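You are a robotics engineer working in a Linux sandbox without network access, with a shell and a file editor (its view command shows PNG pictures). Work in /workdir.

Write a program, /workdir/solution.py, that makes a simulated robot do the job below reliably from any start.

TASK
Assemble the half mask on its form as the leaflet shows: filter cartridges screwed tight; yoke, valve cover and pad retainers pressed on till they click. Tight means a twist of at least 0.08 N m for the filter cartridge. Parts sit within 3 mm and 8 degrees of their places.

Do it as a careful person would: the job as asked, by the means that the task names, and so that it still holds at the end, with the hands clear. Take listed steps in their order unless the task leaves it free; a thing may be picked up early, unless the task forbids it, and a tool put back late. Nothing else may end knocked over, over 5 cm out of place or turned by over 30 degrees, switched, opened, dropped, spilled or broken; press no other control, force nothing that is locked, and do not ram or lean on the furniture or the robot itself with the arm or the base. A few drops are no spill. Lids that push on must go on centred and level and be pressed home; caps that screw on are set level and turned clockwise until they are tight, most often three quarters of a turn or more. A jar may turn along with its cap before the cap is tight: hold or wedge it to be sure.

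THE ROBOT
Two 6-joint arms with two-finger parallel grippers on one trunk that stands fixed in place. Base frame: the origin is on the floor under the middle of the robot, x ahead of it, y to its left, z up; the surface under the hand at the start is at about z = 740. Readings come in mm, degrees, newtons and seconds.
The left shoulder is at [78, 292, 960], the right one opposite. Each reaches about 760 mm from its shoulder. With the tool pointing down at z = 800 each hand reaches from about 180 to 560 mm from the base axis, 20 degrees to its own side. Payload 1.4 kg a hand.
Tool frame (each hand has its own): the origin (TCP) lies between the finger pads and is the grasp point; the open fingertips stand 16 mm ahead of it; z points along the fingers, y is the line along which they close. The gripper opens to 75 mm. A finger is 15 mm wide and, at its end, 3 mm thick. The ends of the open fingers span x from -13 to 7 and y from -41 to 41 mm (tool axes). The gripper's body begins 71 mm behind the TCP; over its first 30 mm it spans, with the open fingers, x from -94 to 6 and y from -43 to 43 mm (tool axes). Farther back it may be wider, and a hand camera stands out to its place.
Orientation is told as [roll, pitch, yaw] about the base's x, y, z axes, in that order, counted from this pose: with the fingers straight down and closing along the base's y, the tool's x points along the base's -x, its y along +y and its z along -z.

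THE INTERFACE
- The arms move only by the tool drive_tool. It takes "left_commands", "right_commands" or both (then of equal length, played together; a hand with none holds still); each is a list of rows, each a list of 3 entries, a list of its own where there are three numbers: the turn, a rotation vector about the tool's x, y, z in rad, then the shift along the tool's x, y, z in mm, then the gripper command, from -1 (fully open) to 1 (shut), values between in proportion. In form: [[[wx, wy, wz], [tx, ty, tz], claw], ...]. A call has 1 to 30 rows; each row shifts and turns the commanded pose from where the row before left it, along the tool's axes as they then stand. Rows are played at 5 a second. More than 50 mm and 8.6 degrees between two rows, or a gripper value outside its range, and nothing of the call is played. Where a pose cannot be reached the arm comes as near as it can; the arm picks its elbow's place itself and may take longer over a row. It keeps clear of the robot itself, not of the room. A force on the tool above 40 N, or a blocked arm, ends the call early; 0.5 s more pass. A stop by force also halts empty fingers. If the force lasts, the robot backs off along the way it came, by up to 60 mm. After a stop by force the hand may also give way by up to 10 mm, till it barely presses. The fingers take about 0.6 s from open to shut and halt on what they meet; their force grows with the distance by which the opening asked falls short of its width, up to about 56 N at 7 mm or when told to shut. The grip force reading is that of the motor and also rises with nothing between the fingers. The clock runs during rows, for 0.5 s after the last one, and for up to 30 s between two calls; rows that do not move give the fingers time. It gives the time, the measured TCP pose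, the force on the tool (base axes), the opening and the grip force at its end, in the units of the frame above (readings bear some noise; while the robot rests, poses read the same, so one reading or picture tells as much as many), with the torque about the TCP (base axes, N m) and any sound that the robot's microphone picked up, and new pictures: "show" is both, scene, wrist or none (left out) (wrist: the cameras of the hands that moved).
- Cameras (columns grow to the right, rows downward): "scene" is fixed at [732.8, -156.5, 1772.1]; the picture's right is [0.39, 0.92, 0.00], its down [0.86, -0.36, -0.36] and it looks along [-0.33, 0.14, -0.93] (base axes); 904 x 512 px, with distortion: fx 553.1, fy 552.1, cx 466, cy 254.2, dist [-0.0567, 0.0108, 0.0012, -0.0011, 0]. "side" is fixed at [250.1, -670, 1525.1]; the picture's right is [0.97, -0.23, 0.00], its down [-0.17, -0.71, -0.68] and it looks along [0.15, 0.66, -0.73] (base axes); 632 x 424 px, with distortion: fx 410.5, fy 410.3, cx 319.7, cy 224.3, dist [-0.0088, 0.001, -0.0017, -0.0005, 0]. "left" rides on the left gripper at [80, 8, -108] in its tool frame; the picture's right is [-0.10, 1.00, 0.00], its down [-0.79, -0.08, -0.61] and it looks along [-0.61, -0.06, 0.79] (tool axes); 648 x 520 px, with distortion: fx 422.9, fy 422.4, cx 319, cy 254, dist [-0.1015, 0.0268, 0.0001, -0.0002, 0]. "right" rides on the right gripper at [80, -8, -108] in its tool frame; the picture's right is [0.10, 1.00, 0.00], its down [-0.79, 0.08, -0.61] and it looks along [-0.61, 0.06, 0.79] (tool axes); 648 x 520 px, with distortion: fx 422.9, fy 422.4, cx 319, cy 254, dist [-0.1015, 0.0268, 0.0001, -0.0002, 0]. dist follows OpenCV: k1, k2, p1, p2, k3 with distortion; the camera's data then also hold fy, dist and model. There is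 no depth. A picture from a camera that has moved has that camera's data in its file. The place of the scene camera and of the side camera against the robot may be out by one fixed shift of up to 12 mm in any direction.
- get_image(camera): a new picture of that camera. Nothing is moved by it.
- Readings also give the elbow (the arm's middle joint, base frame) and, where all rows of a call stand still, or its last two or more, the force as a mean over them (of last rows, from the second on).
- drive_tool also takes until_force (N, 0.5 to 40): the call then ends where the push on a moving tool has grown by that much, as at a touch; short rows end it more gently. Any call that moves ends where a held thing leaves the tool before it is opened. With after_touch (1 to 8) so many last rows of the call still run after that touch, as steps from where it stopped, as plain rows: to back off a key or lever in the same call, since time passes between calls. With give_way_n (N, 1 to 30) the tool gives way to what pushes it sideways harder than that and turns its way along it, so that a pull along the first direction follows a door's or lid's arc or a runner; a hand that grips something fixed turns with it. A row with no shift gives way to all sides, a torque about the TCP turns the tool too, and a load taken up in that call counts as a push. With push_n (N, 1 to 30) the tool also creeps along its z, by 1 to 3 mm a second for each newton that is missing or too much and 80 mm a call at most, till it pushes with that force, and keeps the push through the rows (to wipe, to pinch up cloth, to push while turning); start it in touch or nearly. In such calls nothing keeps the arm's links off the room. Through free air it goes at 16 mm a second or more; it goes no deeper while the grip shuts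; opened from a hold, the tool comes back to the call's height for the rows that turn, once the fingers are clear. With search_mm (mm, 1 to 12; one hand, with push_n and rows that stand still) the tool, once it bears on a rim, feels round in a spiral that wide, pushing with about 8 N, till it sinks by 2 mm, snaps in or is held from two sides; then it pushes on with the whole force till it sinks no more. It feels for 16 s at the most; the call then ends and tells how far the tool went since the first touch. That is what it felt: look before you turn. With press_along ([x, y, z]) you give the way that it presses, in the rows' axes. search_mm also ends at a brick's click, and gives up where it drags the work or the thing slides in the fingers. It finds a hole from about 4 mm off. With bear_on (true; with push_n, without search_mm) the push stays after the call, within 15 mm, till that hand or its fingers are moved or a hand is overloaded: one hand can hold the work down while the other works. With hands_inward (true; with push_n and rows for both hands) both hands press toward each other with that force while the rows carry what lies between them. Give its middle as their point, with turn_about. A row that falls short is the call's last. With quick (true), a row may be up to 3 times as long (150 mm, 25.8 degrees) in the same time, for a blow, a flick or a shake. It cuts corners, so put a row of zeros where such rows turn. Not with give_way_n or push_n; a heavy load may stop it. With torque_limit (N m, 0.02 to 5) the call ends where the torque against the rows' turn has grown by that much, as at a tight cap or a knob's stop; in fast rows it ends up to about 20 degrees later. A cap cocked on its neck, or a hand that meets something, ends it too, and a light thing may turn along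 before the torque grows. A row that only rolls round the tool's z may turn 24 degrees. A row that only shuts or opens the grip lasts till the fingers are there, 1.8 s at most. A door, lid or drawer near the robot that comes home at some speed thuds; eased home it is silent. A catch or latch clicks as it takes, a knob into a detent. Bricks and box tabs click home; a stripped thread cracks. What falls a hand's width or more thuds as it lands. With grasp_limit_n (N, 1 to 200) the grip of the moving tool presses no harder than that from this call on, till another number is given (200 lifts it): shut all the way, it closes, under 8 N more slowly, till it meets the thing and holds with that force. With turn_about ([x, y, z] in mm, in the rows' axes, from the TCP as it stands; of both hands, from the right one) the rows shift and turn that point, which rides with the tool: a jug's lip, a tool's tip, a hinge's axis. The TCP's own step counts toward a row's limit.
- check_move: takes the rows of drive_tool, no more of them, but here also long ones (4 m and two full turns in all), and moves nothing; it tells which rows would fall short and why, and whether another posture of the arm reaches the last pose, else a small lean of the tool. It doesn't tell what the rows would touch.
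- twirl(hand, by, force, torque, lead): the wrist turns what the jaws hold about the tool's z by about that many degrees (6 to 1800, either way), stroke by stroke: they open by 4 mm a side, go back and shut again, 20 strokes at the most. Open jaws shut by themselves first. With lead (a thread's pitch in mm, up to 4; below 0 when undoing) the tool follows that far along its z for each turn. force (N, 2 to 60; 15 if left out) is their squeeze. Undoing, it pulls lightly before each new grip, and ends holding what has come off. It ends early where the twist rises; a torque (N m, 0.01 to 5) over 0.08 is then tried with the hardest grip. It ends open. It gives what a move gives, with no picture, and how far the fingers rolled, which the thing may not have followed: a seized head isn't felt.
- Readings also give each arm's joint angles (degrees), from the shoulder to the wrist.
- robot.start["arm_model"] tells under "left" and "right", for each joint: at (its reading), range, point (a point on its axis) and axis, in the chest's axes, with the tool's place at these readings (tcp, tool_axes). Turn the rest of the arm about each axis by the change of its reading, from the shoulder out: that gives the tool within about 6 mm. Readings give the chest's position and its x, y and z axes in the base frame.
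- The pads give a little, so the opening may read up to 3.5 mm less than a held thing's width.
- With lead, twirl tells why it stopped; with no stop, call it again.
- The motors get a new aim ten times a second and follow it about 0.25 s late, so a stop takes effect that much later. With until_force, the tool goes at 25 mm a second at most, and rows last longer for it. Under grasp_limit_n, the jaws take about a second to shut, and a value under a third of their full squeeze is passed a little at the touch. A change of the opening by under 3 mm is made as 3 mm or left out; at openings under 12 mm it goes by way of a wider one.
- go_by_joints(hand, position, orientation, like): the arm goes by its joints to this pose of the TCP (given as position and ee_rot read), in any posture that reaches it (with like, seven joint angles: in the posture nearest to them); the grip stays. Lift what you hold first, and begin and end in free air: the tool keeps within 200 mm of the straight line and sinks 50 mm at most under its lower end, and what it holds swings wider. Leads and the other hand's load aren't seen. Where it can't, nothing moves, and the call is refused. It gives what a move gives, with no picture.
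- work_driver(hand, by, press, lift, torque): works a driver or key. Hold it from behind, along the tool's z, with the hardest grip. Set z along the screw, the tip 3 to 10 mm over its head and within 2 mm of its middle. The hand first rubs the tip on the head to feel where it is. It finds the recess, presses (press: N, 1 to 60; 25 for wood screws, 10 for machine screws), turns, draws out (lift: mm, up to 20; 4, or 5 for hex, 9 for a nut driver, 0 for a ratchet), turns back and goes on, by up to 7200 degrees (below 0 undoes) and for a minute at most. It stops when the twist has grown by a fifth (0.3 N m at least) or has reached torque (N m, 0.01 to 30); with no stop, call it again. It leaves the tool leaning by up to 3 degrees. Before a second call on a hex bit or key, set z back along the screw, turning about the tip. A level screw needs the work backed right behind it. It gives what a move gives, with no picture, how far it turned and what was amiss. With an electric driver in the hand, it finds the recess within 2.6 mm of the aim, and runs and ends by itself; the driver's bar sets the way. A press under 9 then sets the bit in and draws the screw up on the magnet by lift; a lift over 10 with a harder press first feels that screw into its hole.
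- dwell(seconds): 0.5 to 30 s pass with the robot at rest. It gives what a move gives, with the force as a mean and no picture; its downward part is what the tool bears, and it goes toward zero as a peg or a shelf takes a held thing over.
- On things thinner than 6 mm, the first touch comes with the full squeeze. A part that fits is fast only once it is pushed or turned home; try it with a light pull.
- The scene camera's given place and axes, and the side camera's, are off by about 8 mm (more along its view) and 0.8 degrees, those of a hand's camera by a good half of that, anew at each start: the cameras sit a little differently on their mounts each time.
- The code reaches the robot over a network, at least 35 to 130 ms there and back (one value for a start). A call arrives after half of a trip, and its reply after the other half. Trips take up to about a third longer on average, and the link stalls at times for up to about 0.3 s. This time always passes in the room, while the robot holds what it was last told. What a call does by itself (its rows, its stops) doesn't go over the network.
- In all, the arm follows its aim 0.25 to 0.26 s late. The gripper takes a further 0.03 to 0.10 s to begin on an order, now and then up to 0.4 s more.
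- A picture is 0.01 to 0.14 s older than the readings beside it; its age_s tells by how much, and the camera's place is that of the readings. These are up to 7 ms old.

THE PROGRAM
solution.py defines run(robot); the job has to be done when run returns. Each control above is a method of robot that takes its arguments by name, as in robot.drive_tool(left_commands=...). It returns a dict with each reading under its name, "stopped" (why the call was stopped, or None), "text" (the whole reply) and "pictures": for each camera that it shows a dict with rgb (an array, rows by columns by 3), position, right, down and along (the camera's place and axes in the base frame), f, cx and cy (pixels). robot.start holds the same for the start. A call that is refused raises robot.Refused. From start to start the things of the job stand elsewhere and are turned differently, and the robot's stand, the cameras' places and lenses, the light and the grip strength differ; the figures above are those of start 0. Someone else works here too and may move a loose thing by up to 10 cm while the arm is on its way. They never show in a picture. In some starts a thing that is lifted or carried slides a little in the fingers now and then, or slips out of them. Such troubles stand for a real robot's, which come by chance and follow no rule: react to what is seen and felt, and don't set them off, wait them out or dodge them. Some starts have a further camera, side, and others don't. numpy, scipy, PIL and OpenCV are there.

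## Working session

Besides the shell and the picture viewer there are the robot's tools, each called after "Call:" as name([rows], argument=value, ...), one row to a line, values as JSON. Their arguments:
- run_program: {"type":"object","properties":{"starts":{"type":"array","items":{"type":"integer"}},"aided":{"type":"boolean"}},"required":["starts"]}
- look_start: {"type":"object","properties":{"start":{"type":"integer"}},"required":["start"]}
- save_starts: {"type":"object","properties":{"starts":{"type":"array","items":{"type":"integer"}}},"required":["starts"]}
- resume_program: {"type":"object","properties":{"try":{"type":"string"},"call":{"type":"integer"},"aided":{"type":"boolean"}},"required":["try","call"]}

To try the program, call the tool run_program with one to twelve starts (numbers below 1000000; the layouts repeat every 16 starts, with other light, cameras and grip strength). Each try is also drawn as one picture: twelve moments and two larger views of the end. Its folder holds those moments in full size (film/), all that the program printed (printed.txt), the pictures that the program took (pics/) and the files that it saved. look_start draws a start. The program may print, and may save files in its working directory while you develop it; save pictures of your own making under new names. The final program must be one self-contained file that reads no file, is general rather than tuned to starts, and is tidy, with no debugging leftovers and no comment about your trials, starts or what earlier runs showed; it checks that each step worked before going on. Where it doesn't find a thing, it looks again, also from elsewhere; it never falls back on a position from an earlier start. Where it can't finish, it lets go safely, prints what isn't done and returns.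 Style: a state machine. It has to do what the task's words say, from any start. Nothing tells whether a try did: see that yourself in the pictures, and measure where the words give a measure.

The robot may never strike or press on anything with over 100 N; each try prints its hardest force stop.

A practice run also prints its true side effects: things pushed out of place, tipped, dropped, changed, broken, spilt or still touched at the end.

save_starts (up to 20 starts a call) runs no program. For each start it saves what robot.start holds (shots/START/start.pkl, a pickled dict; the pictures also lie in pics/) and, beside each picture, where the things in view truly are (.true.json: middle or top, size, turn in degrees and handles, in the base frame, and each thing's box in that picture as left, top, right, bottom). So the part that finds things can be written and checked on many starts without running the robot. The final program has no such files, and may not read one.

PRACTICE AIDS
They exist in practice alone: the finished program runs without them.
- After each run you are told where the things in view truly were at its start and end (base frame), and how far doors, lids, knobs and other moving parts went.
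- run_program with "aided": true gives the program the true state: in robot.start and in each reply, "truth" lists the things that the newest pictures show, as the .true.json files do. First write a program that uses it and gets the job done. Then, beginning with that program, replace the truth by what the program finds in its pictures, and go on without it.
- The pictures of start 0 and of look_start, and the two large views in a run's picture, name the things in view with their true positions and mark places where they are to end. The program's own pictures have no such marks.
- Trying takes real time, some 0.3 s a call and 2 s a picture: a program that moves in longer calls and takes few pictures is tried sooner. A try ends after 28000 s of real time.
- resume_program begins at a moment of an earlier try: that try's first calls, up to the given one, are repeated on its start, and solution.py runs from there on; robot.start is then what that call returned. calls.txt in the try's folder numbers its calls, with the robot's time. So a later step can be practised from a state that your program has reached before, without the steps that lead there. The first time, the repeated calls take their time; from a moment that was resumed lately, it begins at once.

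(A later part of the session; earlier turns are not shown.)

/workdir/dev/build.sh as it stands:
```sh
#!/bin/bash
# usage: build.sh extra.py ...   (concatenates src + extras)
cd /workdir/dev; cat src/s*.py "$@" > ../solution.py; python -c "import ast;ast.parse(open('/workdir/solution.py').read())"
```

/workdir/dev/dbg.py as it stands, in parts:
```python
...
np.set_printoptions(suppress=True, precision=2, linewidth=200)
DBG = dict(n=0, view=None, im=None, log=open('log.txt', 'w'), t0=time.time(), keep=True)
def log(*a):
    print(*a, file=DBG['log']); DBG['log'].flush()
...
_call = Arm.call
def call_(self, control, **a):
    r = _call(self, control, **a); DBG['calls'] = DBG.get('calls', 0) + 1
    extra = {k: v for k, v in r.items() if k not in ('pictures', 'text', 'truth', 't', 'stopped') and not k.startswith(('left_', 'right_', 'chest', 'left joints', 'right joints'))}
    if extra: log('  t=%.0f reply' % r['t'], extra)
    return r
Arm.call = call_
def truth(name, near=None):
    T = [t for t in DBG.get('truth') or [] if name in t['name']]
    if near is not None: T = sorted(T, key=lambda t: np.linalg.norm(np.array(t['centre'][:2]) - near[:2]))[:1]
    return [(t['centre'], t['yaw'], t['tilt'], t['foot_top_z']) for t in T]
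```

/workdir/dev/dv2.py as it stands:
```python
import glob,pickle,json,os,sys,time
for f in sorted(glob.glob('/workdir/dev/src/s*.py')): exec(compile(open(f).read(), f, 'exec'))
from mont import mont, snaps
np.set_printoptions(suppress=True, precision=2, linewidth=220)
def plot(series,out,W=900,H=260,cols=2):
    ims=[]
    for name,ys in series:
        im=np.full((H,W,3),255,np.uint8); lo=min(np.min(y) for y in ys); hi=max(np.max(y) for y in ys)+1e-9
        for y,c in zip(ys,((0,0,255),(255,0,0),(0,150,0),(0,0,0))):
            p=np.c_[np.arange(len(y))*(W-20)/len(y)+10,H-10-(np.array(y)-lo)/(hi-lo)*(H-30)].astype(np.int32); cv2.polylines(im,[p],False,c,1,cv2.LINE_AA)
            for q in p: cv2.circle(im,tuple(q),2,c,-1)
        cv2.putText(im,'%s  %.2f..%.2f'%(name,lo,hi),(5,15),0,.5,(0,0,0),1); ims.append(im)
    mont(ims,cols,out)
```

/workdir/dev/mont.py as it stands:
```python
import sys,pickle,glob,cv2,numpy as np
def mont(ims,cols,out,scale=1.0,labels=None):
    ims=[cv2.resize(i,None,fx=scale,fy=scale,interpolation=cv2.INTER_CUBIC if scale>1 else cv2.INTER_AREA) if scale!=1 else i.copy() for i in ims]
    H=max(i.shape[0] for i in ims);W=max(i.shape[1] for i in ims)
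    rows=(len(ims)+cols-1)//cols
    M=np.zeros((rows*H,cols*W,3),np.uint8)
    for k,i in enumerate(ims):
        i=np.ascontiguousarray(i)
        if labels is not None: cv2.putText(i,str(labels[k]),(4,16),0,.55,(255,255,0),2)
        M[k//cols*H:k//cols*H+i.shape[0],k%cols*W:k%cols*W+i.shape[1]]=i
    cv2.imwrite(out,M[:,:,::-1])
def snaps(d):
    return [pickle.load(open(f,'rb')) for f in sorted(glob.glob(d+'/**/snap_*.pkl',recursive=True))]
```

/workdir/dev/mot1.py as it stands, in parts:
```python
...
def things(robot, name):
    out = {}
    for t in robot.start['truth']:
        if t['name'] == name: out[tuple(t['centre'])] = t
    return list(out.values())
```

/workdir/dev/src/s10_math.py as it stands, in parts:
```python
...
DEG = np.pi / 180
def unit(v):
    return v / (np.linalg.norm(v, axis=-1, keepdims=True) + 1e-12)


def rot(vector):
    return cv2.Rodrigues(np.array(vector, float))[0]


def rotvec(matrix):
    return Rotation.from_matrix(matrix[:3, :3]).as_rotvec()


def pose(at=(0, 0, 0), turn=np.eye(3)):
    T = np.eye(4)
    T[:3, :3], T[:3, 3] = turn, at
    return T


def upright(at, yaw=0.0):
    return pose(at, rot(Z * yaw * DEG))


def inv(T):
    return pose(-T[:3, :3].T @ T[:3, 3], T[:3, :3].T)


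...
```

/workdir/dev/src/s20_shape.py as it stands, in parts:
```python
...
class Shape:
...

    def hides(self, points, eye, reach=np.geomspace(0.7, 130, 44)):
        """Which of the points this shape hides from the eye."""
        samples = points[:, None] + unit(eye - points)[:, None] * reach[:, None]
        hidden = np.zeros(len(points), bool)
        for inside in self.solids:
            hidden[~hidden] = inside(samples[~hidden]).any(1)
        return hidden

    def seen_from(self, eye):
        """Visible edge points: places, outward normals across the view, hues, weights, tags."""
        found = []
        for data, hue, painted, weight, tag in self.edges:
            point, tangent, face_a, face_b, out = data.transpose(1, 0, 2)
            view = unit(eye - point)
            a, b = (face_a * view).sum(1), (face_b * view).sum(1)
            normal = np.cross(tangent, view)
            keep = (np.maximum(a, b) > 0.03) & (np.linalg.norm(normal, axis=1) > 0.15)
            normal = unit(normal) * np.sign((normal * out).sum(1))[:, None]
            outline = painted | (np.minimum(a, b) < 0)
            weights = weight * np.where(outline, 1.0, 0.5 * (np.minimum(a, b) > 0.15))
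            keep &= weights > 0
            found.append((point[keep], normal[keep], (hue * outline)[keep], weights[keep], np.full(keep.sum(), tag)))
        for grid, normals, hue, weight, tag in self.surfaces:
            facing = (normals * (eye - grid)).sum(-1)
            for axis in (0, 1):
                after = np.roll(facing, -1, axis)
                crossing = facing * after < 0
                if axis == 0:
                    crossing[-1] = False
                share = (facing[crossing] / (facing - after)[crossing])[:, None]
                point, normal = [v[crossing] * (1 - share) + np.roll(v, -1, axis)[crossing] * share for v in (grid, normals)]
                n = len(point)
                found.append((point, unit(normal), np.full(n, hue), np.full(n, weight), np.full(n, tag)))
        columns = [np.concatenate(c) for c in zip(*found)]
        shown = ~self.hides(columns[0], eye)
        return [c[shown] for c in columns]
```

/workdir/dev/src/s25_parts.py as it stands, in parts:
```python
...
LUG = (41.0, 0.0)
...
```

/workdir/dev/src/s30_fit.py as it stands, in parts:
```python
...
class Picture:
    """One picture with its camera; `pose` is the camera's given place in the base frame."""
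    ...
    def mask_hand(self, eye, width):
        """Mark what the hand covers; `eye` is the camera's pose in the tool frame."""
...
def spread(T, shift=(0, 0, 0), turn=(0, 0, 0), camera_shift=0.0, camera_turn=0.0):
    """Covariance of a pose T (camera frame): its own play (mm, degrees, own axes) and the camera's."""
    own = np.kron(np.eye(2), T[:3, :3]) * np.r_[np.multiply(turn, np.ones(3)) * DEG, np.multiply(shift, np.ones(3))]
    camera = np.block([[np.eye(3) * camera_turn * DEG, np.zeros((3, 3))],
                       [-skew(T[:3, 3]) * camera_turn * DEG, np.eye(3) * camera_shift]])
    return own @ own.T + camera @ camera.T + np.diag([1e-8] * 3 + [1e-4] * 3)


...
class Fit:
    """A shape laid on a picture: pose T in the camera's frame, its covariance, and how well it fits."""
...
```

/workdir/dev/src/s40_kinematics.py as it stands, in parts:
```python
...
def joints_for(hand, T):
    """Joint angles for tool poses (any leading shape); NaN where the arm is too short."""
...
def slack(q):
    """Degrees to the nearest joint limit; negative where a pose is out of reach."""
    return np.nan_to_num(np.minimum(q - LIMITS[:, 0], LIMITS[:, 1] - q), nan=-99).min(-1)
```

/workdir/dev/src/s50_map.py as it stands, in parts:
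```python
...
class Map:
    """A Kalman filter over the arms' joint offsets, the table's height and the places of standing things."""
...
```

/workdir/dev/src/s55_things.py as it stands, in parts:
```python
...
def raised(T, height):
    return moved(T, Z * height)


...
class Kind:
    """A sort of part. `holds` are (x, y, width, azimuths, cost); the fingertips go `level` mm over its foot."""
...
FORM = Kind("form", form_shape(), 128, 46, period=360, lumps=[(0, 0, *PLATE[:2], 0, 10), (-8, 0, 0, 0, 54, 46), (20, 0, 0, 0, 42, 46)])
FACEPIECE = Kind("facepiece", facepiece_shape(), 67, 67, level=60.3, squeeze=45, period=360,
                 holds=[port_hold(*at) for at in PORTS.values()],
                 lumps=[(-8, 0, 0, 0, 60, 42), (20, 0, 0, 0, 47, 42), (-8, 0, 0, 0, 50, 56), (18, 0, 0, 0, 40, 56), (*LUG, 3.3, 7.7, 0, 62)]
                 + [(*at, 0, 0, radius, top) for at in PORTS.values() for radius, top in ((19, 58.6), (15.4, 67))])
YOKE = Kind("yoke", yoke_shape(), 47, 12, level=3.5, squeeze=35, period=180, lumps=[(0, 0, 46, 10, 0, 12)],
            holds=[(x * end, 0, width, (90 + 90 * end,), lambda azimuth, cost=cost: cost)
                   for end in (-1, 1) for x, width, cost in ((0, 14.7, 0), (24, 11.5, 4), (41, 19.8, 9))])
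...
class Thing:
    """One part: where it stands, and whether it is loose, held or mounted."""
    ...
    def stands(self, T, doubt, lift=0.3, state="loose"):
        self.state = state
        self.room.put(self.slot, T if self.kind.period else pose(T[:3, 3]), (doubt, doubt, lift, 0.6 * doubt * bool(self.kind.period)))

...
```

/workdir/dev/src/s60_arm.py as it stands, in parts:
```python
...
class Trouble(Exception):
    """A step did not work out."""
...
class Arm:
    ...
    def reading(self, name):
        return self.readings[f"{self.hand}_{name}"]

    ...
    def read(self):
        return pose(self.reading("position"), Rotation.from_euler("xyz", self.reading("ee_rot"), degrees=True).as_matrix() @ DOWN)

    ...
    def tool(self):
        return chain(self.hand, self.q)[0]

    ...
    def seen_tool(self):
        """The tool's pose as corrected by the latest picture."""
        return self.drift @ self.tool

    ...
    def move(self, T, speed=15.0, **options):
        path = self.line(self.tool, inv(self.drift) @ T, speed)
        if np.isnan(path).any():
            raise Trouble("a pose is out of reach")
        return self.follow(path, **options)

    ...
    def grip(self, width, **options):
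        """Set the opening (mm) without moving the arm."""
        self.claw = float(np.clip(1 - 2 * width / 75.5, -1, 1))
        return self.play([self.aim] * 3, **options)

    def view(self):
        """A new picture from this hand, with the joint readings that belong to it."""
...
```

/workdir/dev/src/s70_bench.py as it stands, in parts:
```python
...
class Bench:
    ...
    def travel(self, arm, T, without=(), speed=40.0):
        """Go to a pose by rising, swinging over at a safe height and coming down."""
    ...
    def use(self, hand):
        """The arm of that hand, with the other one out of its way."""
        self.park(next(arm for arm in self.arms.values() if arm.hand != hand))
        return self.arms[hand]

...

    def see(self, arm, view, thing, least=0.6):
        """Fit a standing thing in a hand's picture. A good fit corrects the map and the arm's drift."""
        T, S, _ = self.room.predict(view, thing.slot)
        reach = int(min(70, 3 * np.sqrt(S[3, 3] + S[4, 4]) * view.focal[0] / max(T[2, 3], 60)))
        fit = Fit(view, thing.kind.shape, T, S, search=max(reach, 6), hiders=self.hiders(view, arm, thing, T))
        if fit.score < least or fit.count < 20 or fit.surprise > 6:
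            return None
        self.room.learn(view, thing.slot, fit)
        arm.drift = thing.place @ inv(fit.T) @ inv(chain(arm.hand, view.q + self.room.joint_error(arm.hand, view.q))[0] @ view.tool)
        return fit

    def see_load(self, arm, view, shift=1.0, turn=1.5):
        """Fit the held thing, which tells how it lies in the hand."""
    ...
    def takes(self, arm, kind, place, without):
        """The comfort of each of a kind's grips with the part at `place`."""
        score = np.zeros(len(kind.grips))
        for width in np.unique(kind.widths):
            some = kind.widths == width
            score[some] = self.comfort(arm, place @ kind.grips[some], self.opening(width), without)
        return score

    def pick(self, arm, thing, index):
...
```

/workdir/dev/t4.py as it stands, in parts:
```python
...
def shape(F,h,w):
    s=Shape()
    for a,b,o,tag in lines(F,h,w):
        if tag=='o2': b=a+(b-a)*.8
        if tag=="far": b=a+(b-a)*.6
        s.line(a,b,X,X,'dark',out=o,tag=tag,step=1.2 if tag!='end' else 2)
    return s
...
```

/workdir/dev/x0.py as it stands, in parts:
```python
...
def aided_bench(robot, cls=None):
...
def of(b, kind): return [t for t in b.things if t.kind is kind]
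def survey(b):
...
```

View /workdir/runs/011_start0/v016.jpg

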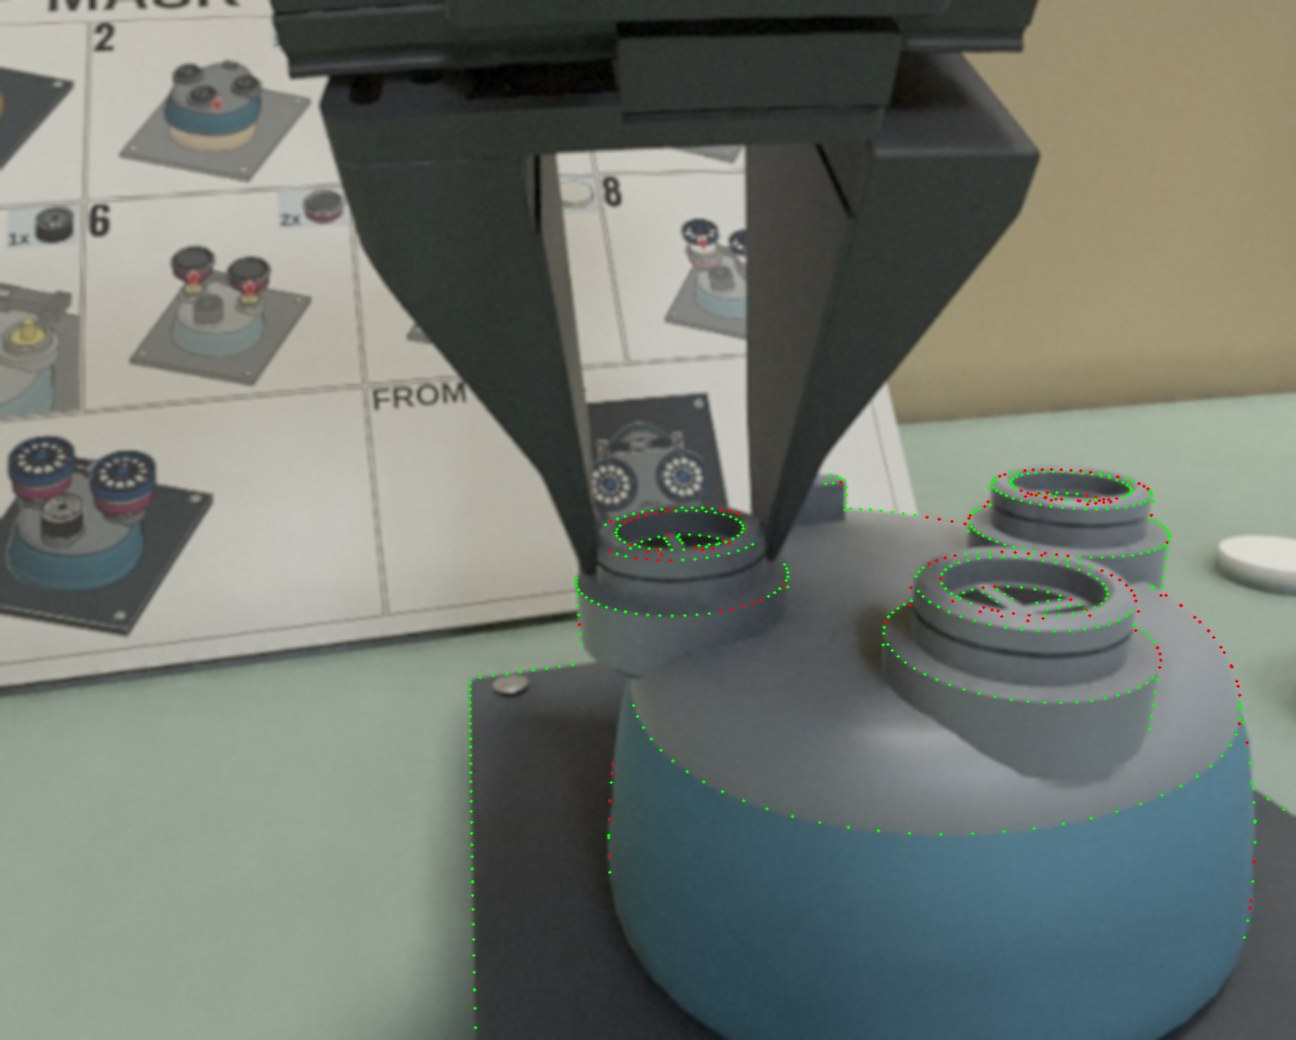

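View /workdir/runs/011_start0/film.png

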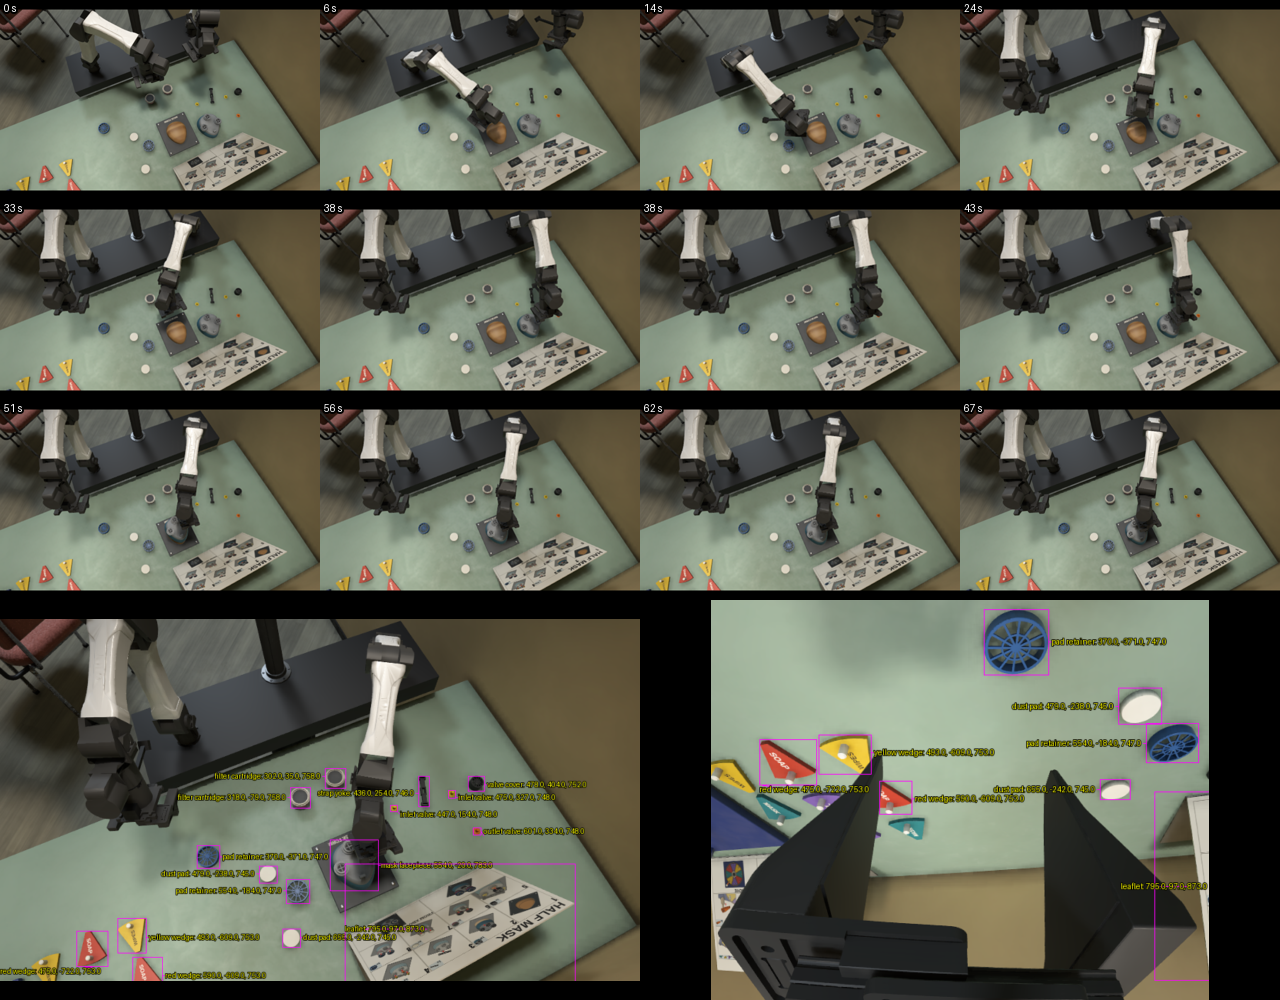

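```bash
cd /workdir/dev; python - <<'E'
import re
s=open('dbg.py').read()
s=s.replace("""    r = _call(self, control, **a); DBG['calls'] = DBG.get('calls', 0) + 1
""","""    r = _call(self, control, **a)
    DBG['mot'].append((self.hand, self.aim.copy(), self.read, self.reading('force'), self.reading('wrist_torque'), self.reading('joint angles'), self.width, self.reading('finger_force'), r['stopped']))
    pickle.dump(DBG['mot'], open('mot.pkl', 'wb'))
    if r['stopped']: log('  t=%.0f STOPPED' % r['t'], r['stopped'])
""").replace("keep=True)","keep=True, mot=[], calls=0)")
s+='''
class Counting:
    def __init__(self, robot): self.r = robot; self.start = robot.start; self.Refused = robot.Refused
    def __getattr__(self, name):
        f = getattr(self.r, name)
        def g(**k):
            r = f(**k); DBG['calls'] += 1; return r
        return g
ARMF = ('aim', 'claw', 'friction', 'eye', 'eye_doubt', 'drift', 'in_hand')
def save(b, tag):
    ix = lambda t: None if t is None else b.things.index(t)
    d = dict(state=b.room.state, cover=b.room.cover, clutter=b.clutter, calls=DBG['calls'], things=[(t.kind.name, t.slot, t.state) for t in b.things],
             arms={h: dict({k: getattr(a, k) for k in ARMF}, load=ix(a.load)) for h, a in b.arms.items()}, readings={k: v for k, v in b.arms['left'].readings.items() if k != 'pictures'},
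             seats=[ix(s.part) for s in getattr(b, 'seats', [])])
    pickle.dump(d, open('state_%s.pkl' % tag, 'wb')); log('== saved', tag, 'call', DBG['calls'], 'cpu %.0f wall %.0f' % (time.process_time(), time.time() - DBG['t0']))
def restore(b, path):
    d = pickle.load(open(path, 'rb')); kinds = {k.name: k for k in globals().values() if isinstance(k, Kind)}
    b.things = [Thing(kinds[n], b.room, np.eye(4), 1) for n, _, _ in d['things']]
    for t, (_, slot, state) in zip(b.things, d['things']): t.slot, t.state = slot, state
    b.room.state, b.room.cover, b.clutter, DBG['calls'] = d['state'], d['cover'], d['clutter'], d['calls']
    b.arms['left'].readings.update(d['readings'])
    for h, a in b.arms.items():
        for k in ARMF: setattr(a, k, d['arms'][h][k])
        a.load = None if d['arms'][h]['load'] is None else b.things[d['arms'][h]['load']]
    return d
'''
open('dbg.py','w').write(s)
E
cat > src/s80_plan.py <<'E'


# ---------------------------------------------------------------- choosing a grip

class Plan:
    """One arm carries a part by one grip, and sets it down turned by `turn` degrees from the goal's own axes."""

    def __init__(self, score=-99.0, arm=None, grip=0, turn=0.0):
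        self.score, self.arm, self.grip, self.turn = score, arm, grip, turn


def plan_carry(bench, thing, start, goal, base=None, leans=(0,)):
    """The best single carry from `start` to `goal`; `leans` are the rolls about its own x that the part may arrive with."""
    kind, best = thing.kind, Plan()
    for arm in bench.arms.values():
        take = bench.takes(arm, kind, start, [thing])
        if take.max() < 0:
            continue

        def give(turn):
            return np.max([bench.takes(arm, kind, goal @ upright((0, 0, 0), turn) @ pose(turn=rot(X * lean * DEG)), [thing, base]) - abs(lean)
                           for lean in leans], 0)

        if kind.period:
            gives = [(turn, give(turn)) for turn in np.arange(0, 360, kind.period)]
        else:
            straight = give(0).reshape(len(Kind.AROUND), -1)
            gives = [(turn - Kind.AROUND[0], np.roll(straight, -k, 0).ravel()) for k, turn in enumerate(Kind.AROUND)]
        for turn, there in gives:
            score = np.minimum(take, there) + 0.25 * (take + there) - kind.costs - 0.12 * np.abs(kind.tilts - 12)
            if score.max() > best.score:
                best = Plan(score.max(), arm, score.argmax(), turn)
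    return best
E
cat > x2.py <<'E'
def look(b, a, base, goal, name):
    v = a.view(); b.see(a, v, base); b.see_load(a, v)
    E = inv(goal()) @ a.seen_tool() @ a.in_hand
    log('rel', E[:3,3], rotvec(E)/DEG, truth(name, a.tool[:3,3]), a.reading('force'), 'w %.1f' % a.width)
    return E
def reach(b, a, T):
    off = b.room.state[Map.OFFSETS[a.hand]]
    for lean in sorted(np.arange(-20, 21, 1.0), key=abs):
        P = T @ pose(turn=rot(X * lean * DEG)) @ inv(a.in_hand)
        if slack(joints_for(a.hand, P) - off) > 3: return P
    raise Trouble('reach')
def run(robot):
    robot = Counting(robot)
    b = aided_bench(robot); survey(b)
    face, form, yoke = of(b, FACEPIECE)[0], of(b, FORM)[0], of(b, YOKE)[0]
    p = plan_carry(b, face, face.place, raised(form.place, 10), form); log('plan', p.score, p.arm.hand, FACEPIECE.tilts[p.grip])
    a = b.use(p.arm.hand); b.pick(a, face, p.grip)
    goal = lambda: raised(form.place, 10)
    b.travel(a, raised(goal(), 60) @ inv(a.in_hand))
    for h in (40, 15, 3, -3):
        look(b, a, form, goal, 'face'); a.move(raised(goal(), h) @ inv(a.in_hand), speed=6)
    a.grip(48); a.load=None; face.stands(goal(), 2, 1, 'mounted')
    a.move(raised(a.seen_tool(), 30)); v = a.view(); b.see(a, v, form); b.see(a, v, face)
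    save(b, 'face')
    seat = lambda turn=0: face.place @ upright((*LUG, 55), 90 + turn)
    p = plan_carry(b, yoke, yoke.place, seat(), face, np.arange(-16, 17, 4)); log('plan', p.score, p.arm.hand, YOKE.tilts[p.grip], YOKE.costs[p.grip], p.turn)
    a = b.use(p.arm.hand); b.pick(a, yoke, p.grip); log(truth('yoke'))
    goal = lambda: seat(p.turn)
    b.travel(a, reach(b, a, raised(goal(), 30)))
    for h in (14, 10, 10, 10):
        look(b, a, face, goal, 'yoke'); a.move(reach(b, a, raised(goal(), h)), speed=5)
    save(b, 'over')
    for h in (5, 2, -2, -6, -12, -20):
        look(b, a, face, goal, 'yoke'); a.move(reach(b, a, raised(goal(), h)), speed=4)
    look(b, a, face, goal, 'yoke')
    save(b, 'end')
E
./build.sh dbg.py x0.py x2.py
```

```text
(no output)
```

Call:
run_program(starts=[0], aided=true)

```text
start 0: the program crashed; ended at 77 s after 50 calls; force stops 0; side effects: none; picture: runs/012_start0/film.png
truly, at the start (base frame, mm): mask facepiece middle [589.0, 153.0, 773.0], turned -89.0 degrees; inlet valve middle [447.0, 154.0, 748.0], turned 134.0 degrees; inlet valve middle [475.0, 327.0, 748.0], turned -105.0 degrees; outlet valve middle [601.0, 334.0, 748.0], turned -16.0 degrees; dust pad middle [479.0, -238.0, 745.0], turned -161.0 degrees; dust pad middle [655.0, -242.0, 745.0], turned -25.0 degrees; valve cover middle [478.0, 404.0, 752.0], turned -105.0 degrees; strap yoke middle [436.0, 254.0, 746.0], turned 157.0 degrees; filter cartridge middle [302.0, 35.0, 758.0], turned 129.0 degrees; pad retainer middle [370.0, -371.0, 747.0], turned -13.0 degrees; filter cartridge middle [318.0, -79.0, 758.0], turned 15.0 degrees; pad retainer middle [554.0, -184.0, 747.0], turned 179.0 degrees
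truly, at the end (base frame, mm): mask facepiece middle [554.0, -19.0, 783.0], turned -90.0 degrees; inlet valve middle [447.0, 154.0, 748.0], turned 134.0 degrees; inlet valve middle [475.0, 327.0, 748.0], turned -105.0 degrees; outlet valve middle [601.0, 334.0, 748.0], turned -16.0 degrees; dust pad middle [479.0, -238.0, 745.0], turned -161.0 degrees; dust pad middle [655.0, -242.0, 745.0], turned -25.0 degrees; valve cover middle [478.0, 404.0, 752.0], turned -105.0 degrees; strap yoke middle [436.0, 254.0, 746.0], turned 157.0 degrees; filter cartridge middle [302.0, 35.0, 758.0], turned 129.0 degrees; pad retainer middle [370.0, -371.0, 747.0], turned -13.0 degrees; filter cartridge middle [318.0, -79.0, 758.0], turned 15.0 degrees; pad retainer middle [554.0, -184.0, 747.0], turned 179.0 degrees; yellow wedge middle [493.0, -609.0, 753.0], turned 180.0 degrees; leaflet middle [795.0, 97.0, 873.0], turned -88.0 degrees; red wedge middle [590.0, -609.0, 753.0], turned 0.0 degrees; red wedge middle [475.0, -722.0, 753.0], turned -3.0 degrees
Traceback (most recent call last):
  File "solution.py", line 1249, in run
    a = b.use(p.arm.hand); b.pick(a, yoke, p.grip); log(truth('yoke'))
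                           ~~~~~~^^^^^^^^^^^^^^^^^
  File "solution.py", line 1065, in pick
    raise Trouble(f"the {kind.name} is not where it was")
<run_path>.Trouble: the yoke is not where it was
```

```bash
cd /workdir/runs/012_start0; tail -22 log.txt; ls *.jpg | tail -2
```

```text
  v007 see facepiece OK score 0.74 n 611 surprise 1.9 sd [0.1  0.06 0.19] at [589.65 150.47 740.68] 0.3 drift [1.22 0.69 1.76]
  v008 see facepiece OK score 0.68 n 578 surprise 1.8 sd [0.1  0.06 0.18] at [589.76 150.14 740.67] 0.3 drift [1.27 0.97 1.62]
  v009 see facepiece OK score 0.68 n 575 surprise 1.5 sd [0.1  0.06 0.18] at [589.81 149.93 740.68] 0.3 drift [1.21 0.61 1.59]
  v010 load facepiece OK score 0.66 n 545 surprise 3.3 sd [0.11 0.07 0.18] moved [-1.22 -0.56 -1.65] [ 2.02 -0.02  3.08] w 36.4
  v011 see form OK score 0.90 n 49 surprise 1.4 sd [0.2  0.28 1.01] at [554.26 -23.63 740.67] -0.3 drift [-0.31 -2.02  0.88]
  v011 load facepiece OK score 0.65 n 545 surprise 0.2 sd [0.11 0.07 0.19] moved [-0.02  0.13 -0.06] [-0.01 -0.06  0.09] w 36.4
rel [-5.55 -1.57 55.7 ] [ 0.88  0.4  -0.6 ] [([549.0, -22.0, 838.0], -90.0, 1, [803.0, 872.0])] [1.2, -1.0, 0.0] w 36.4
  v012 see form OK score 0.96 n 50 surprise 1.4 sd [0.14 0.29 0.44] at [554.14 -23.37 740.82] -0.2 drift [ 0.28 -1.91  0.44]
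  v012 load facepiece OK score 0.68 n 543 surprise 0.1 sd [0.11 0.07 0.19] moved [ 0.06 -0.06  0.01] [ 0.03  0.06 -0.03] w 36.4
rel [-2.62  2.45 35.72] [0.3  1.07 0.09] [([552.0, -18.0, 818.0], -90.0, 1, [784.0, 853.0])] [-0.2, 0.8, -0.1] w 36.4
  v013 see form OK score 0.97 n 47 surprise 0.8 sd [0.24 0.24 0.89] at [554.17 -23.33 740.88] -0.2 drift [-0.04 -0.88  0.48]
  v013 load facepiece OK score 0.70 n 551 surprise 2.1 sd [0.11 0.07 0.18] moved [-1.59 -0.15  0.7 ] [ 0.2  -1.78  0.05] w 36.4
rel [-1.22  0.48 12.62] [-0.24 -1.35 -0.24] [([553.0, -19.0, 795.0], -90.0, 2, [759.0, 831.0])] [4.0, -2.2, -0.6] w 36.4
  v014 see form OK score 0.98 n 47 surprise 0.9 sd [0.28 0.28 1.04] at [554.14 -23.23 741.  ] -0.2 drift [-0.05 -1.25  0.29]
  v014 load facepiece OK score 0.69 n 554 surprise 1.0 sd [0.11 0.07 0.19] moved [-0.76 -0.01  0.38] [-0.01 -0.84 -0.02] w 36.4
rel [0.05 1.01 1.8 ] [ 0.11 -0.43  0.14] [([554.0, -19.0, 785.0], -90.0, 1, [750.0, 819.0])] [-2.1, 0.7, 0.0] w 36.4
  v015 see form OK score 0.99 n 44 surprise 0.7 sd [0.27 0.26 1.03] at [554.13 -23.15 741.01] -0.2 drift [-0.13 -1.01  0.06]
  v015 see facepiece OK score 0.75 n 634 surprise 1.4 sd [0.11 0.07 0.19] at [554.12 -22.67 751.53] -0.1 drift [-0.07 -0.58 -0.22]
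== saved face call 42 cpu 10 wall 47
plan 1.1273961462940045 left 50.0 0 0
  v016 see yoke OK score 0.62 n 184 surprise 1.4 sd [0.13 0.46 1.01] at [432.71 254.25 739.55] 156.9 drift [ 0.87 -0.    1.14]
  v017 see yoke FAIL score 0.54 n 197 surprise 2.9 sd [0.14 0.12 0.9 ] at [432.71 254.25 739.55] 156.9 drift [0.98 0.09 1.13]
v016.jpg
v017.jpg
```

```bash
cd /workdir/dev; cat > vv.py <<'E'
import sys,cv2,numpy as np,glob
from mont import mont
# vv.py run n1 n2 ... [crop x0,y0,x1,y1] [cols]
run=glob.glob('/workdir/runs/%s*'%sys.argv[1])[0]; a=sys.argv[2:]; crop=None; cols=2; sc=None
for x in list(a):
    if ',' in x: crop=list(map(int,x.split(','))); a.remove(x)
    elif x.startswith('c'): cols=int(x[1:]); a.remove(x)
    elif x.startswith('s'): sc=float(x[1:]); a.remove(x)
ims=[cv2.imread(run+'/v%03d.jpg'%int(n))[:,:,::-1] for n in a]
if crop: ims=[i[crop[1]:crop[3],crop[0]:crop[2]] for i in ims]
cols=min(cols,len(ims))
mont(ims,cols,'/tmp/v.png',sc or min(1.0,1400/cols/ims[0].shape[1]),a)
E
python vv.py 012 10 16 17 13
```

```text
(no output)
```

View /tmp/v.png

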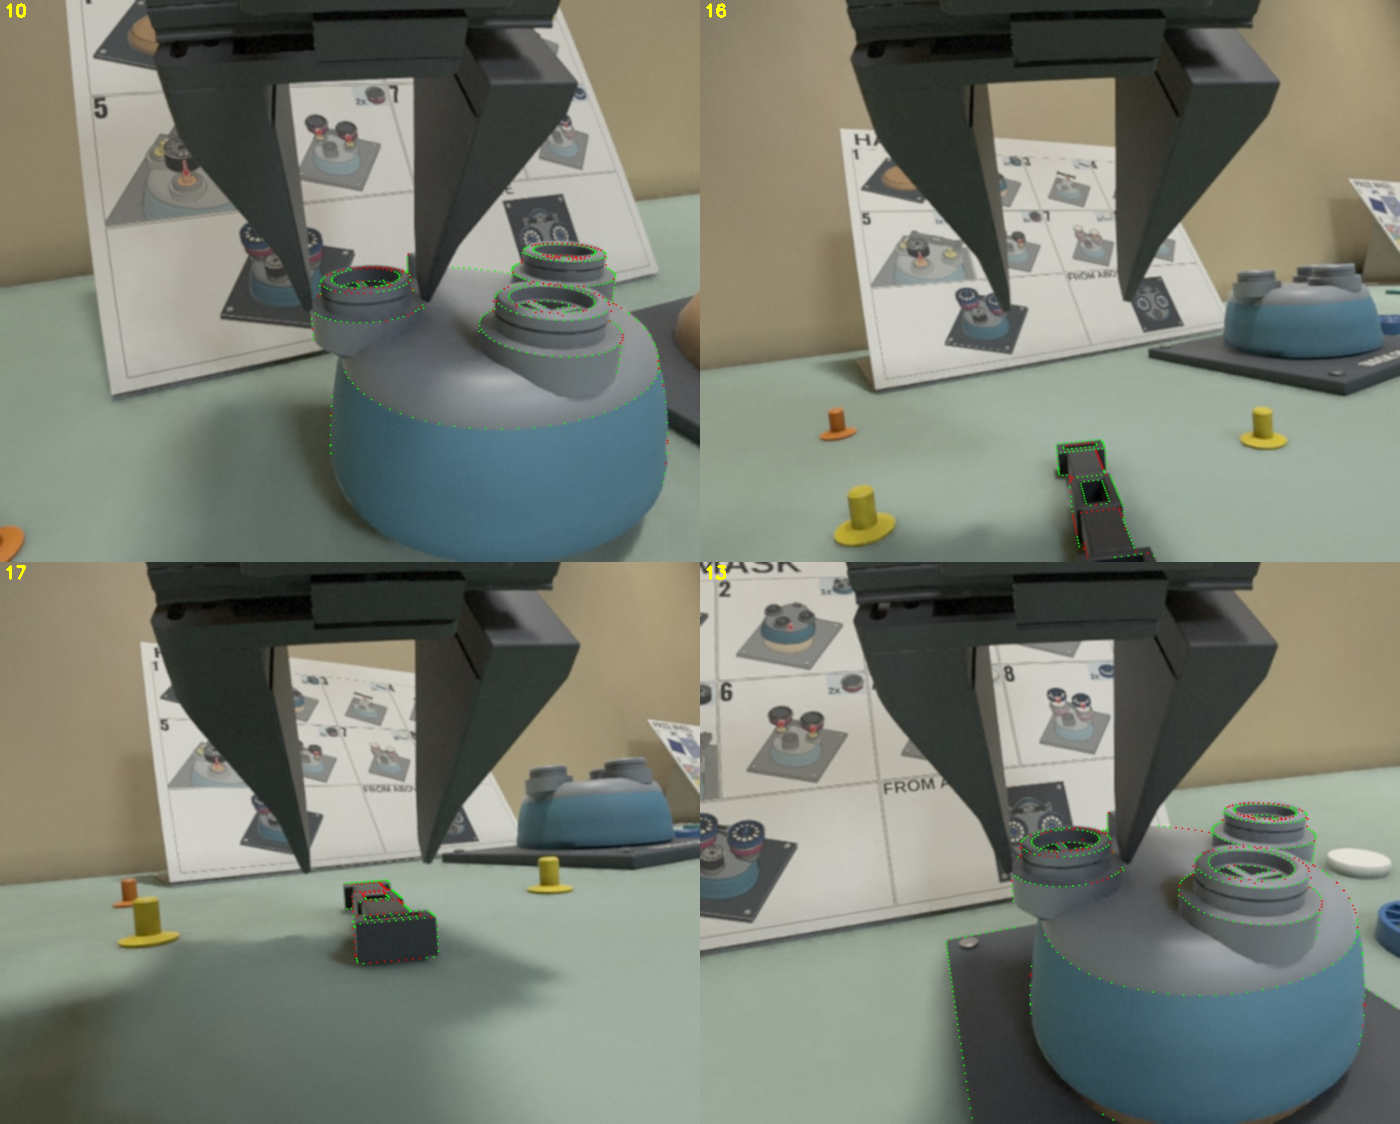

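```bash
cd /workdir/dev; python - <<'E'
s=open('src/s20_shape.py').read()
old=s[s.index("    def hides(self"):s.index("    def seen_from")]
new='''    def hides(self, points, eye, reach=np.geomspace(0.7, 130, 44)):
        """Which of the points this shape hides from the eye (with a negative reach: lies behind)."""
        samples = points[:, None] + unit(eye - points)[:, None] * reach[:, None]
        hidden = np.zeros(len(points), bool)
        for inside in self.solids:
            hidden[~hidden] = inside(samples[~hidden]).any(1)
        return hidden

'''
s=s.replace(old,new)
s=s.replace("""            outline = painted | (np.minimum(a, b) < 0)
            weights = weight * np.where(outline, 1.0, 0.5 * (np.minimum(a, b) > 0.15))
""","""            outline = painted | (np.minimum(a, b) < 0)
            weights = weight * np.where(outline, 1.0, (0.25 if hue else 0.5) * (np.minimum(a, b) > 0.15))
            if hue and not painted:
                backed = outline & self.hides(point + 0.7 * normal, eye, -np.geomspace(1.5, 90, 24))
                outline, weights = outline & ~backed, np.where(backed, 0.3, 1.0) * weights
""")
open('src/s20_shape.py','w').write(s)
s=open('src/s55_things.py').read()
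s=s.replace("level=60.3","level=61")
open('src/s55_things.py','w').write(s)
E
python - <<'E'
exec(open('/workdir/dev/dv2.py').read().replace('from mont','sys.path.insert(0,"/workdir/dev")\nfrom mont'))
for n in (16,17):
    d=pickle.load(open('/workdir/runs/012_start0/v%03d.pkl'%n,'rb')); p=Picture(d['data']); p.mask_hand(d['eye'],d['width'])
    T=inv(d['tool']@d['eye'])@upright((432.7,254.25,739.55),156.9)
    t=time.time(); f=Fit(p,YOKE.shape,T,spread(T,1.5,.5),search=8); print(f.score,f.count,f.surprise,time.time()-t)
E
sed -i 's/def see(self, arm, view, thing, least=0.6)/def see(self, arm, view, thing, least=0.55)/' src/s70_bench.py; ./build.sh dbg.py x0.py x2.py
```

```text
0.7130662563321566 186 1.6383424472040562 0.13789153099060059
0.6870681470203808 182 2.0934904071995564 0.12366795539855957
```

Call:
run_program(starts=[0], aided=true)

```text
start 0: the program ran to its end; ended at 115 s after 85 calls; force stops 0; side effects: hm yoke is still touched; hm yoke does not stay where it was left; picture: runs/013_start0/film.png
truly, at the start (base frame, mm): mask facepiece middle [589.0, 153.0, 773.0], turned -89.0 degrees; inlet valve middle [447.0, 154.0, 748.0], turned 134.0 degrees; inlet valve middle [475.0, 327.0, 748.0], turned -105.0 degrees; outlet valve middle [601.0, 334.0, 748.0], turned -16.0 degrees; dust pad middle [479.0, -238.0, 745.0], turned -161.0 degrees; dust pad middle [655.0, -242.0, 745.0], turned -25.0 degrees; valve cover middle [478.0, 404.0, 752.0], turned -105.0 degrees; strap yoke middle [436.0, 254.0, 746.0], turned 157.0 degrees; filter cartridge middle [302.0, 35.0, 758.0], turned 129.0 degrees; pad retainer middle [370.0, -371.0, 747.0], turned -13.0 degrees; filter cartridge middle [318.0, -79.0, 758.0],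 turned 15.0 degrees; pad retainer middle [554.0, -184.0, 747.0], turned 179.0 degrees
truly, at the end (base frame, mm): mask facepiece middle [554.0, -20.0, 784.0], turned -91.0 degrees; inlet valve middle [447.0, 154.0, 748.0], turned 134.0 degrees; inlet valve middle [475.0, 327.0, 748.0], turned -105.0 degrees; outlet valve middle [601.0, 334.0, 748.0], turned -16.0 degrees; dust pad middle [479.0, -238.0, 745.0], turned -161.0 degrees; dust pad middle [655.0, -242.0, 745.0], turned -25.0 degrees; valve cover middle [478.0, 404.0, 752.0], turned -105.0 degrees; strap yoke middle [596.0, -21.0, 817.0], turned 90.0 degrees; filter cartridge middle [302.0, 35.0, 758.0], turned 129.0 degrees; pad retainer middle [370.0, -371.0, 747.0], turned -13.0 degrees; filter cartridge middle [318.0, -79.0, 758.0], turned 15.0 degrees; pad retainer middle [554.0, -184.0, 747.0], turned 179.0 degrees; leaflet middle [795.0, 97.0, 873.0], turned -88.0 degrees; yellow wedge middle [493.0, -609.0, 753.0], turned 180.0 degrees; red wedge middle [590.0, -609.0, 753.0], turned 0.0 degrees; red wedge middle [475.0, -722.0, 753.0], turned -3.0 degrees
```

```bash
cd /workdir/runs/013_start0; sed -n '/saved face/,$p' log.txt | cut -c1-190; cd /workdir/dev; python vv.py 013 20 24 27 31
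```

```text
== saved face call 49 cpu 10 wall 56
plan 1.0865492266143288 left 50.0 0 0
  v017 see yoke OK score 0.78 n 174 surprise 1.7 sd [0.14 0.51 1.18] at [436.15 252.5  739.9 ] 156.9 drift [1.3  0.08 2.03]
  v018 see yoke OK score 0.66 n 190 surprise 1.7 sd [0.13 0.11 0.85] at [436.8  251.59 739.48] 157.1 drift [0.79 0.35 1.12]
  v019 see yoke FAIL score 0.50 n 91 surprise 0.8 sd [0.29 0.11 1.02] at [436.8  251.59 739.48] 157.1 drift [0.91 0.32 1.14]
  v020 load yoke OK score 0.64 n 86 surprise 0.5 sd [0.67 0.14 0.76] moved [-0.05 -0.16  0.25] [-0.01 -0.54  0.11] w 14.0
[([437.0, 255.0, 772.0], 158.0, 0, [766.0, 778.0])]
  v021 see facepiece OK score 0.67 n 554 surprise 0.9 sd [0.11 0.05 0.21] at [553.88 -24.28 750.06] -0.3 drift [ 0.26  1.24 -0.02]
  v021 load yoke OK score 0.63 n 90 surprise 0.6 sd [0.74 0.12 0.86] moved [0.46 0.04 0.06] [ 0.19  0.58 -0.16] w 14.0
rel [ 2.01 -0.68 29.19] [-8.88 -0.65  0.17] [([594.0, -18.0, 839.0], 90.0, 9, [831.0, 848.0])] [-2.9, 1.2, -0.3] w 14.0
  v022 see facepiece OK score 0.64 n 411 surprise 0.5 sd [0.11 0.05 0.22] at [554.07 -24.24 750.07] -0.3 drift [-0.54 -0.49 -0.04]
  v022 load yoke OK score 0.64 n 77 surprise 1.0 sd [0.74 0.16 0.87] moved [ 0.76 -0.05  0.12] [0.06 0.89 0.02] w 14.0
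rel [-0.04  0.29 12.75] [-8.33 -0.85 -0.04] [([593.0, -21.0, 823.0], 90.0, 8, [816.0, 831.0])] [0.4, 1.4, 0.6] w 14.0
  v023 see facepiece OK score 0.65 n 324 surprise 1.1 sd [0.11 0.05 0.23] at [554.32 -24.21 750.06] -0.3 drift [-0.84 -0.71 -0.11]
  v023 load yoke OK score 0.76 n 46 surprise 0.6 sd [0.75 0.16 0.89] moved [ 0.47  0.01 -0.1 ] [0.01 0.42 0.05] w 14.0
rel [0.69 0.48 7.59] [-7.05 -0.72 -0.09] [([593.0, -20.0, 819.0], 90.0, 7, [811.0, 827.0])] [-2.5, 1.3, 0.1] w 14.0
  v024 see facepiece OK score 0.64 n 321 surprise 0.9 sd [0.11 0.05 0.24] at [554.5 -24.2 750.1] -0.2 drift [-0.82 -0.59 -0.7 ]
  v024 load yoke OK score 0.74 n 35 surprise 0.5 sd [0.76 0.16 0.93] moved [ 0.26  0.05 -0.34] [ 0.25  0.09 -0.18] w 14.0
rel [ 1.36 -0.96  9.7 ] [-6.84  0.21 -0.31] [([595.0, -20.0, 821.0], 90.0, 7, [812.0, 829.0])] [13.6, -4.2, -0.8] w 14.0
== saved over call 72 cpu 13 wall 82
  v025 see facepiece OK score 0.63 n 318 surprise 1.0 sd [0.12 0.05 0.25] at [554.47 -24.36 750.09] -0.2 drift [ 0.57  1.35 -0.42]
  v025 load yoke OK score 0.82 n 35 surprise 0.4 sd [0.76 0.16 0.93] moved [ 0.23  0.02 -0.34] [0.03 0.02 0.12] w 14.0
rel [ 3.67 -1.92  7.82] [-7.01 -0.43  0.12] [([596.0, -18.0, 819.0], 91.0, 7, [811.0, 827.0])] [3.5, -1.0, -0.8] w 14.0
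  v026 see facepiece OK score 0.61 n 309 surprise 1.1 sd [0.12 0.05 0.24] at [554.45 -24.5  750.11] -0.3 drift [ 0.76  1.75 -0.15]
  v026 load yoke OK score 0.83 n 35 surprise 0.3 sd [0.76 0.16 0.93] moved [ 0.19  0.01 -0.26] [0.01 0.01 0.06] w 14.0
rel [ 1.11 -0.7   6.35] [-7.14  0.39  0.37] [([595.0, -21.0, 817.0], 91.0, 7, [809.0, 826.0])] [4.4, -1.1, -1.0] w 14.0
  v027 see facepiece OK score 0.59 n 312 surprise 1.3 sd [0.12 0.06 0.24] at [554.48 -24.63 750.11] -0.3 drift [0.42 1.56 0.09]
  v027 load yoke OK score 0.87 n 35 surprise 0.3 sd [0.76 0.16 0.92] moved [ 0.17  0.02 -0.26] [0.05 0.04 0.06] w 14.0
rel [ 1.53 -0.47  5.92] [-7.7   0.14  0.08] [([595.0, -21.0, 817.0], 90.0, 8, [809.0, 826.0])] [1.5, 0.4, 0.9] w 14.0
  v028 see facepiece OK score 0.56 n 287 surprise 2.6 sd [0.12 0.05 0.24] at [554.5  -24.73 750.14] -0.4 drift [0.82 1.82 1.14]
  v028 load yoke OK score 0.87 n 35 surprise 0.4 sd [0.76 0.16 0.91] moved [ 0.2   0.02 -0.28] [ 0.1   0.   -0.06] w 14.0
rel [ 1.9  -1.23  6.6 ] [-7.1   1.19  0.23] [([595.0, -21.0, 817.0], 90.0, 7, [808.0, 826.0])] [-11.9, 5.7, 3.0] w 14.0
  v029 see facepiece OK score 0.57 n 309 surprise 2.4 sd [0.12 0.05 0.26] at [554.58 -24.86 750.08] -0.5 drift [0.09 1.87 0.75]
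  v029 load yoke OK score 0.87 n 35 surprise 0.3 sd [0.76 0.16 0.91] moved [ 0.14  0.04 -0.23] [-0.03  0.02  0.17] w 14.0
rel [ 2.08 -1.43  6.18] [-7.03 -0.1   0.37] [([596.0, -22.0, 817.0], 90.0, 7, [809.0, 825.0])] [-4.1, 2.9, 3.4] w 14.0
  v030 see facepiece FAIL score 0.54 n 282 surprise 3.6 sd [0.13 0.05 0.26] at [554.58 -24.86 750.08] -0.5 drift [0.09 1.88 0.75]
  v030 load yoke OK score 0.83 n 35 surprise 0.3 sd [0.76 0.16 0.91] moved [ 0.16  0.02 -0.19] [ 0.14  0.   -0.16] w 14.0
rel [ 2.2  -1.66  5.8 ] [-6.16  0.51  0.19] [([596.0, -22.0, 817.0], 90.0, 6, [808.0, 826.0])] [-5.1, 3.9, 5.7] w 14.0
  v031 see facepiece OK score 0.57 n 208 surprise 3.0 sd [0.13 0.07 0.29] at [554.63 -25.03 749.96] -0.5 drift [0.03 2.74 2.06]
  v031 load yoke OK score 0.80 n 35 surprise 0.2 sd [0.76 0.16 0.91] moved [ 0.11  0.03 -0.18] [-0.05  0.02  0.15] w 14.0
rel [ 3.55 -1.04  6.19] [-5.34  2.27  0.14] [([596.0, -21.0, 817.0], 90.0, 7, [808.0, 827.0])] [-13.3, 6.7, 6.5] w 14.0
== saved end call 85 cpu 16 wall 99
```

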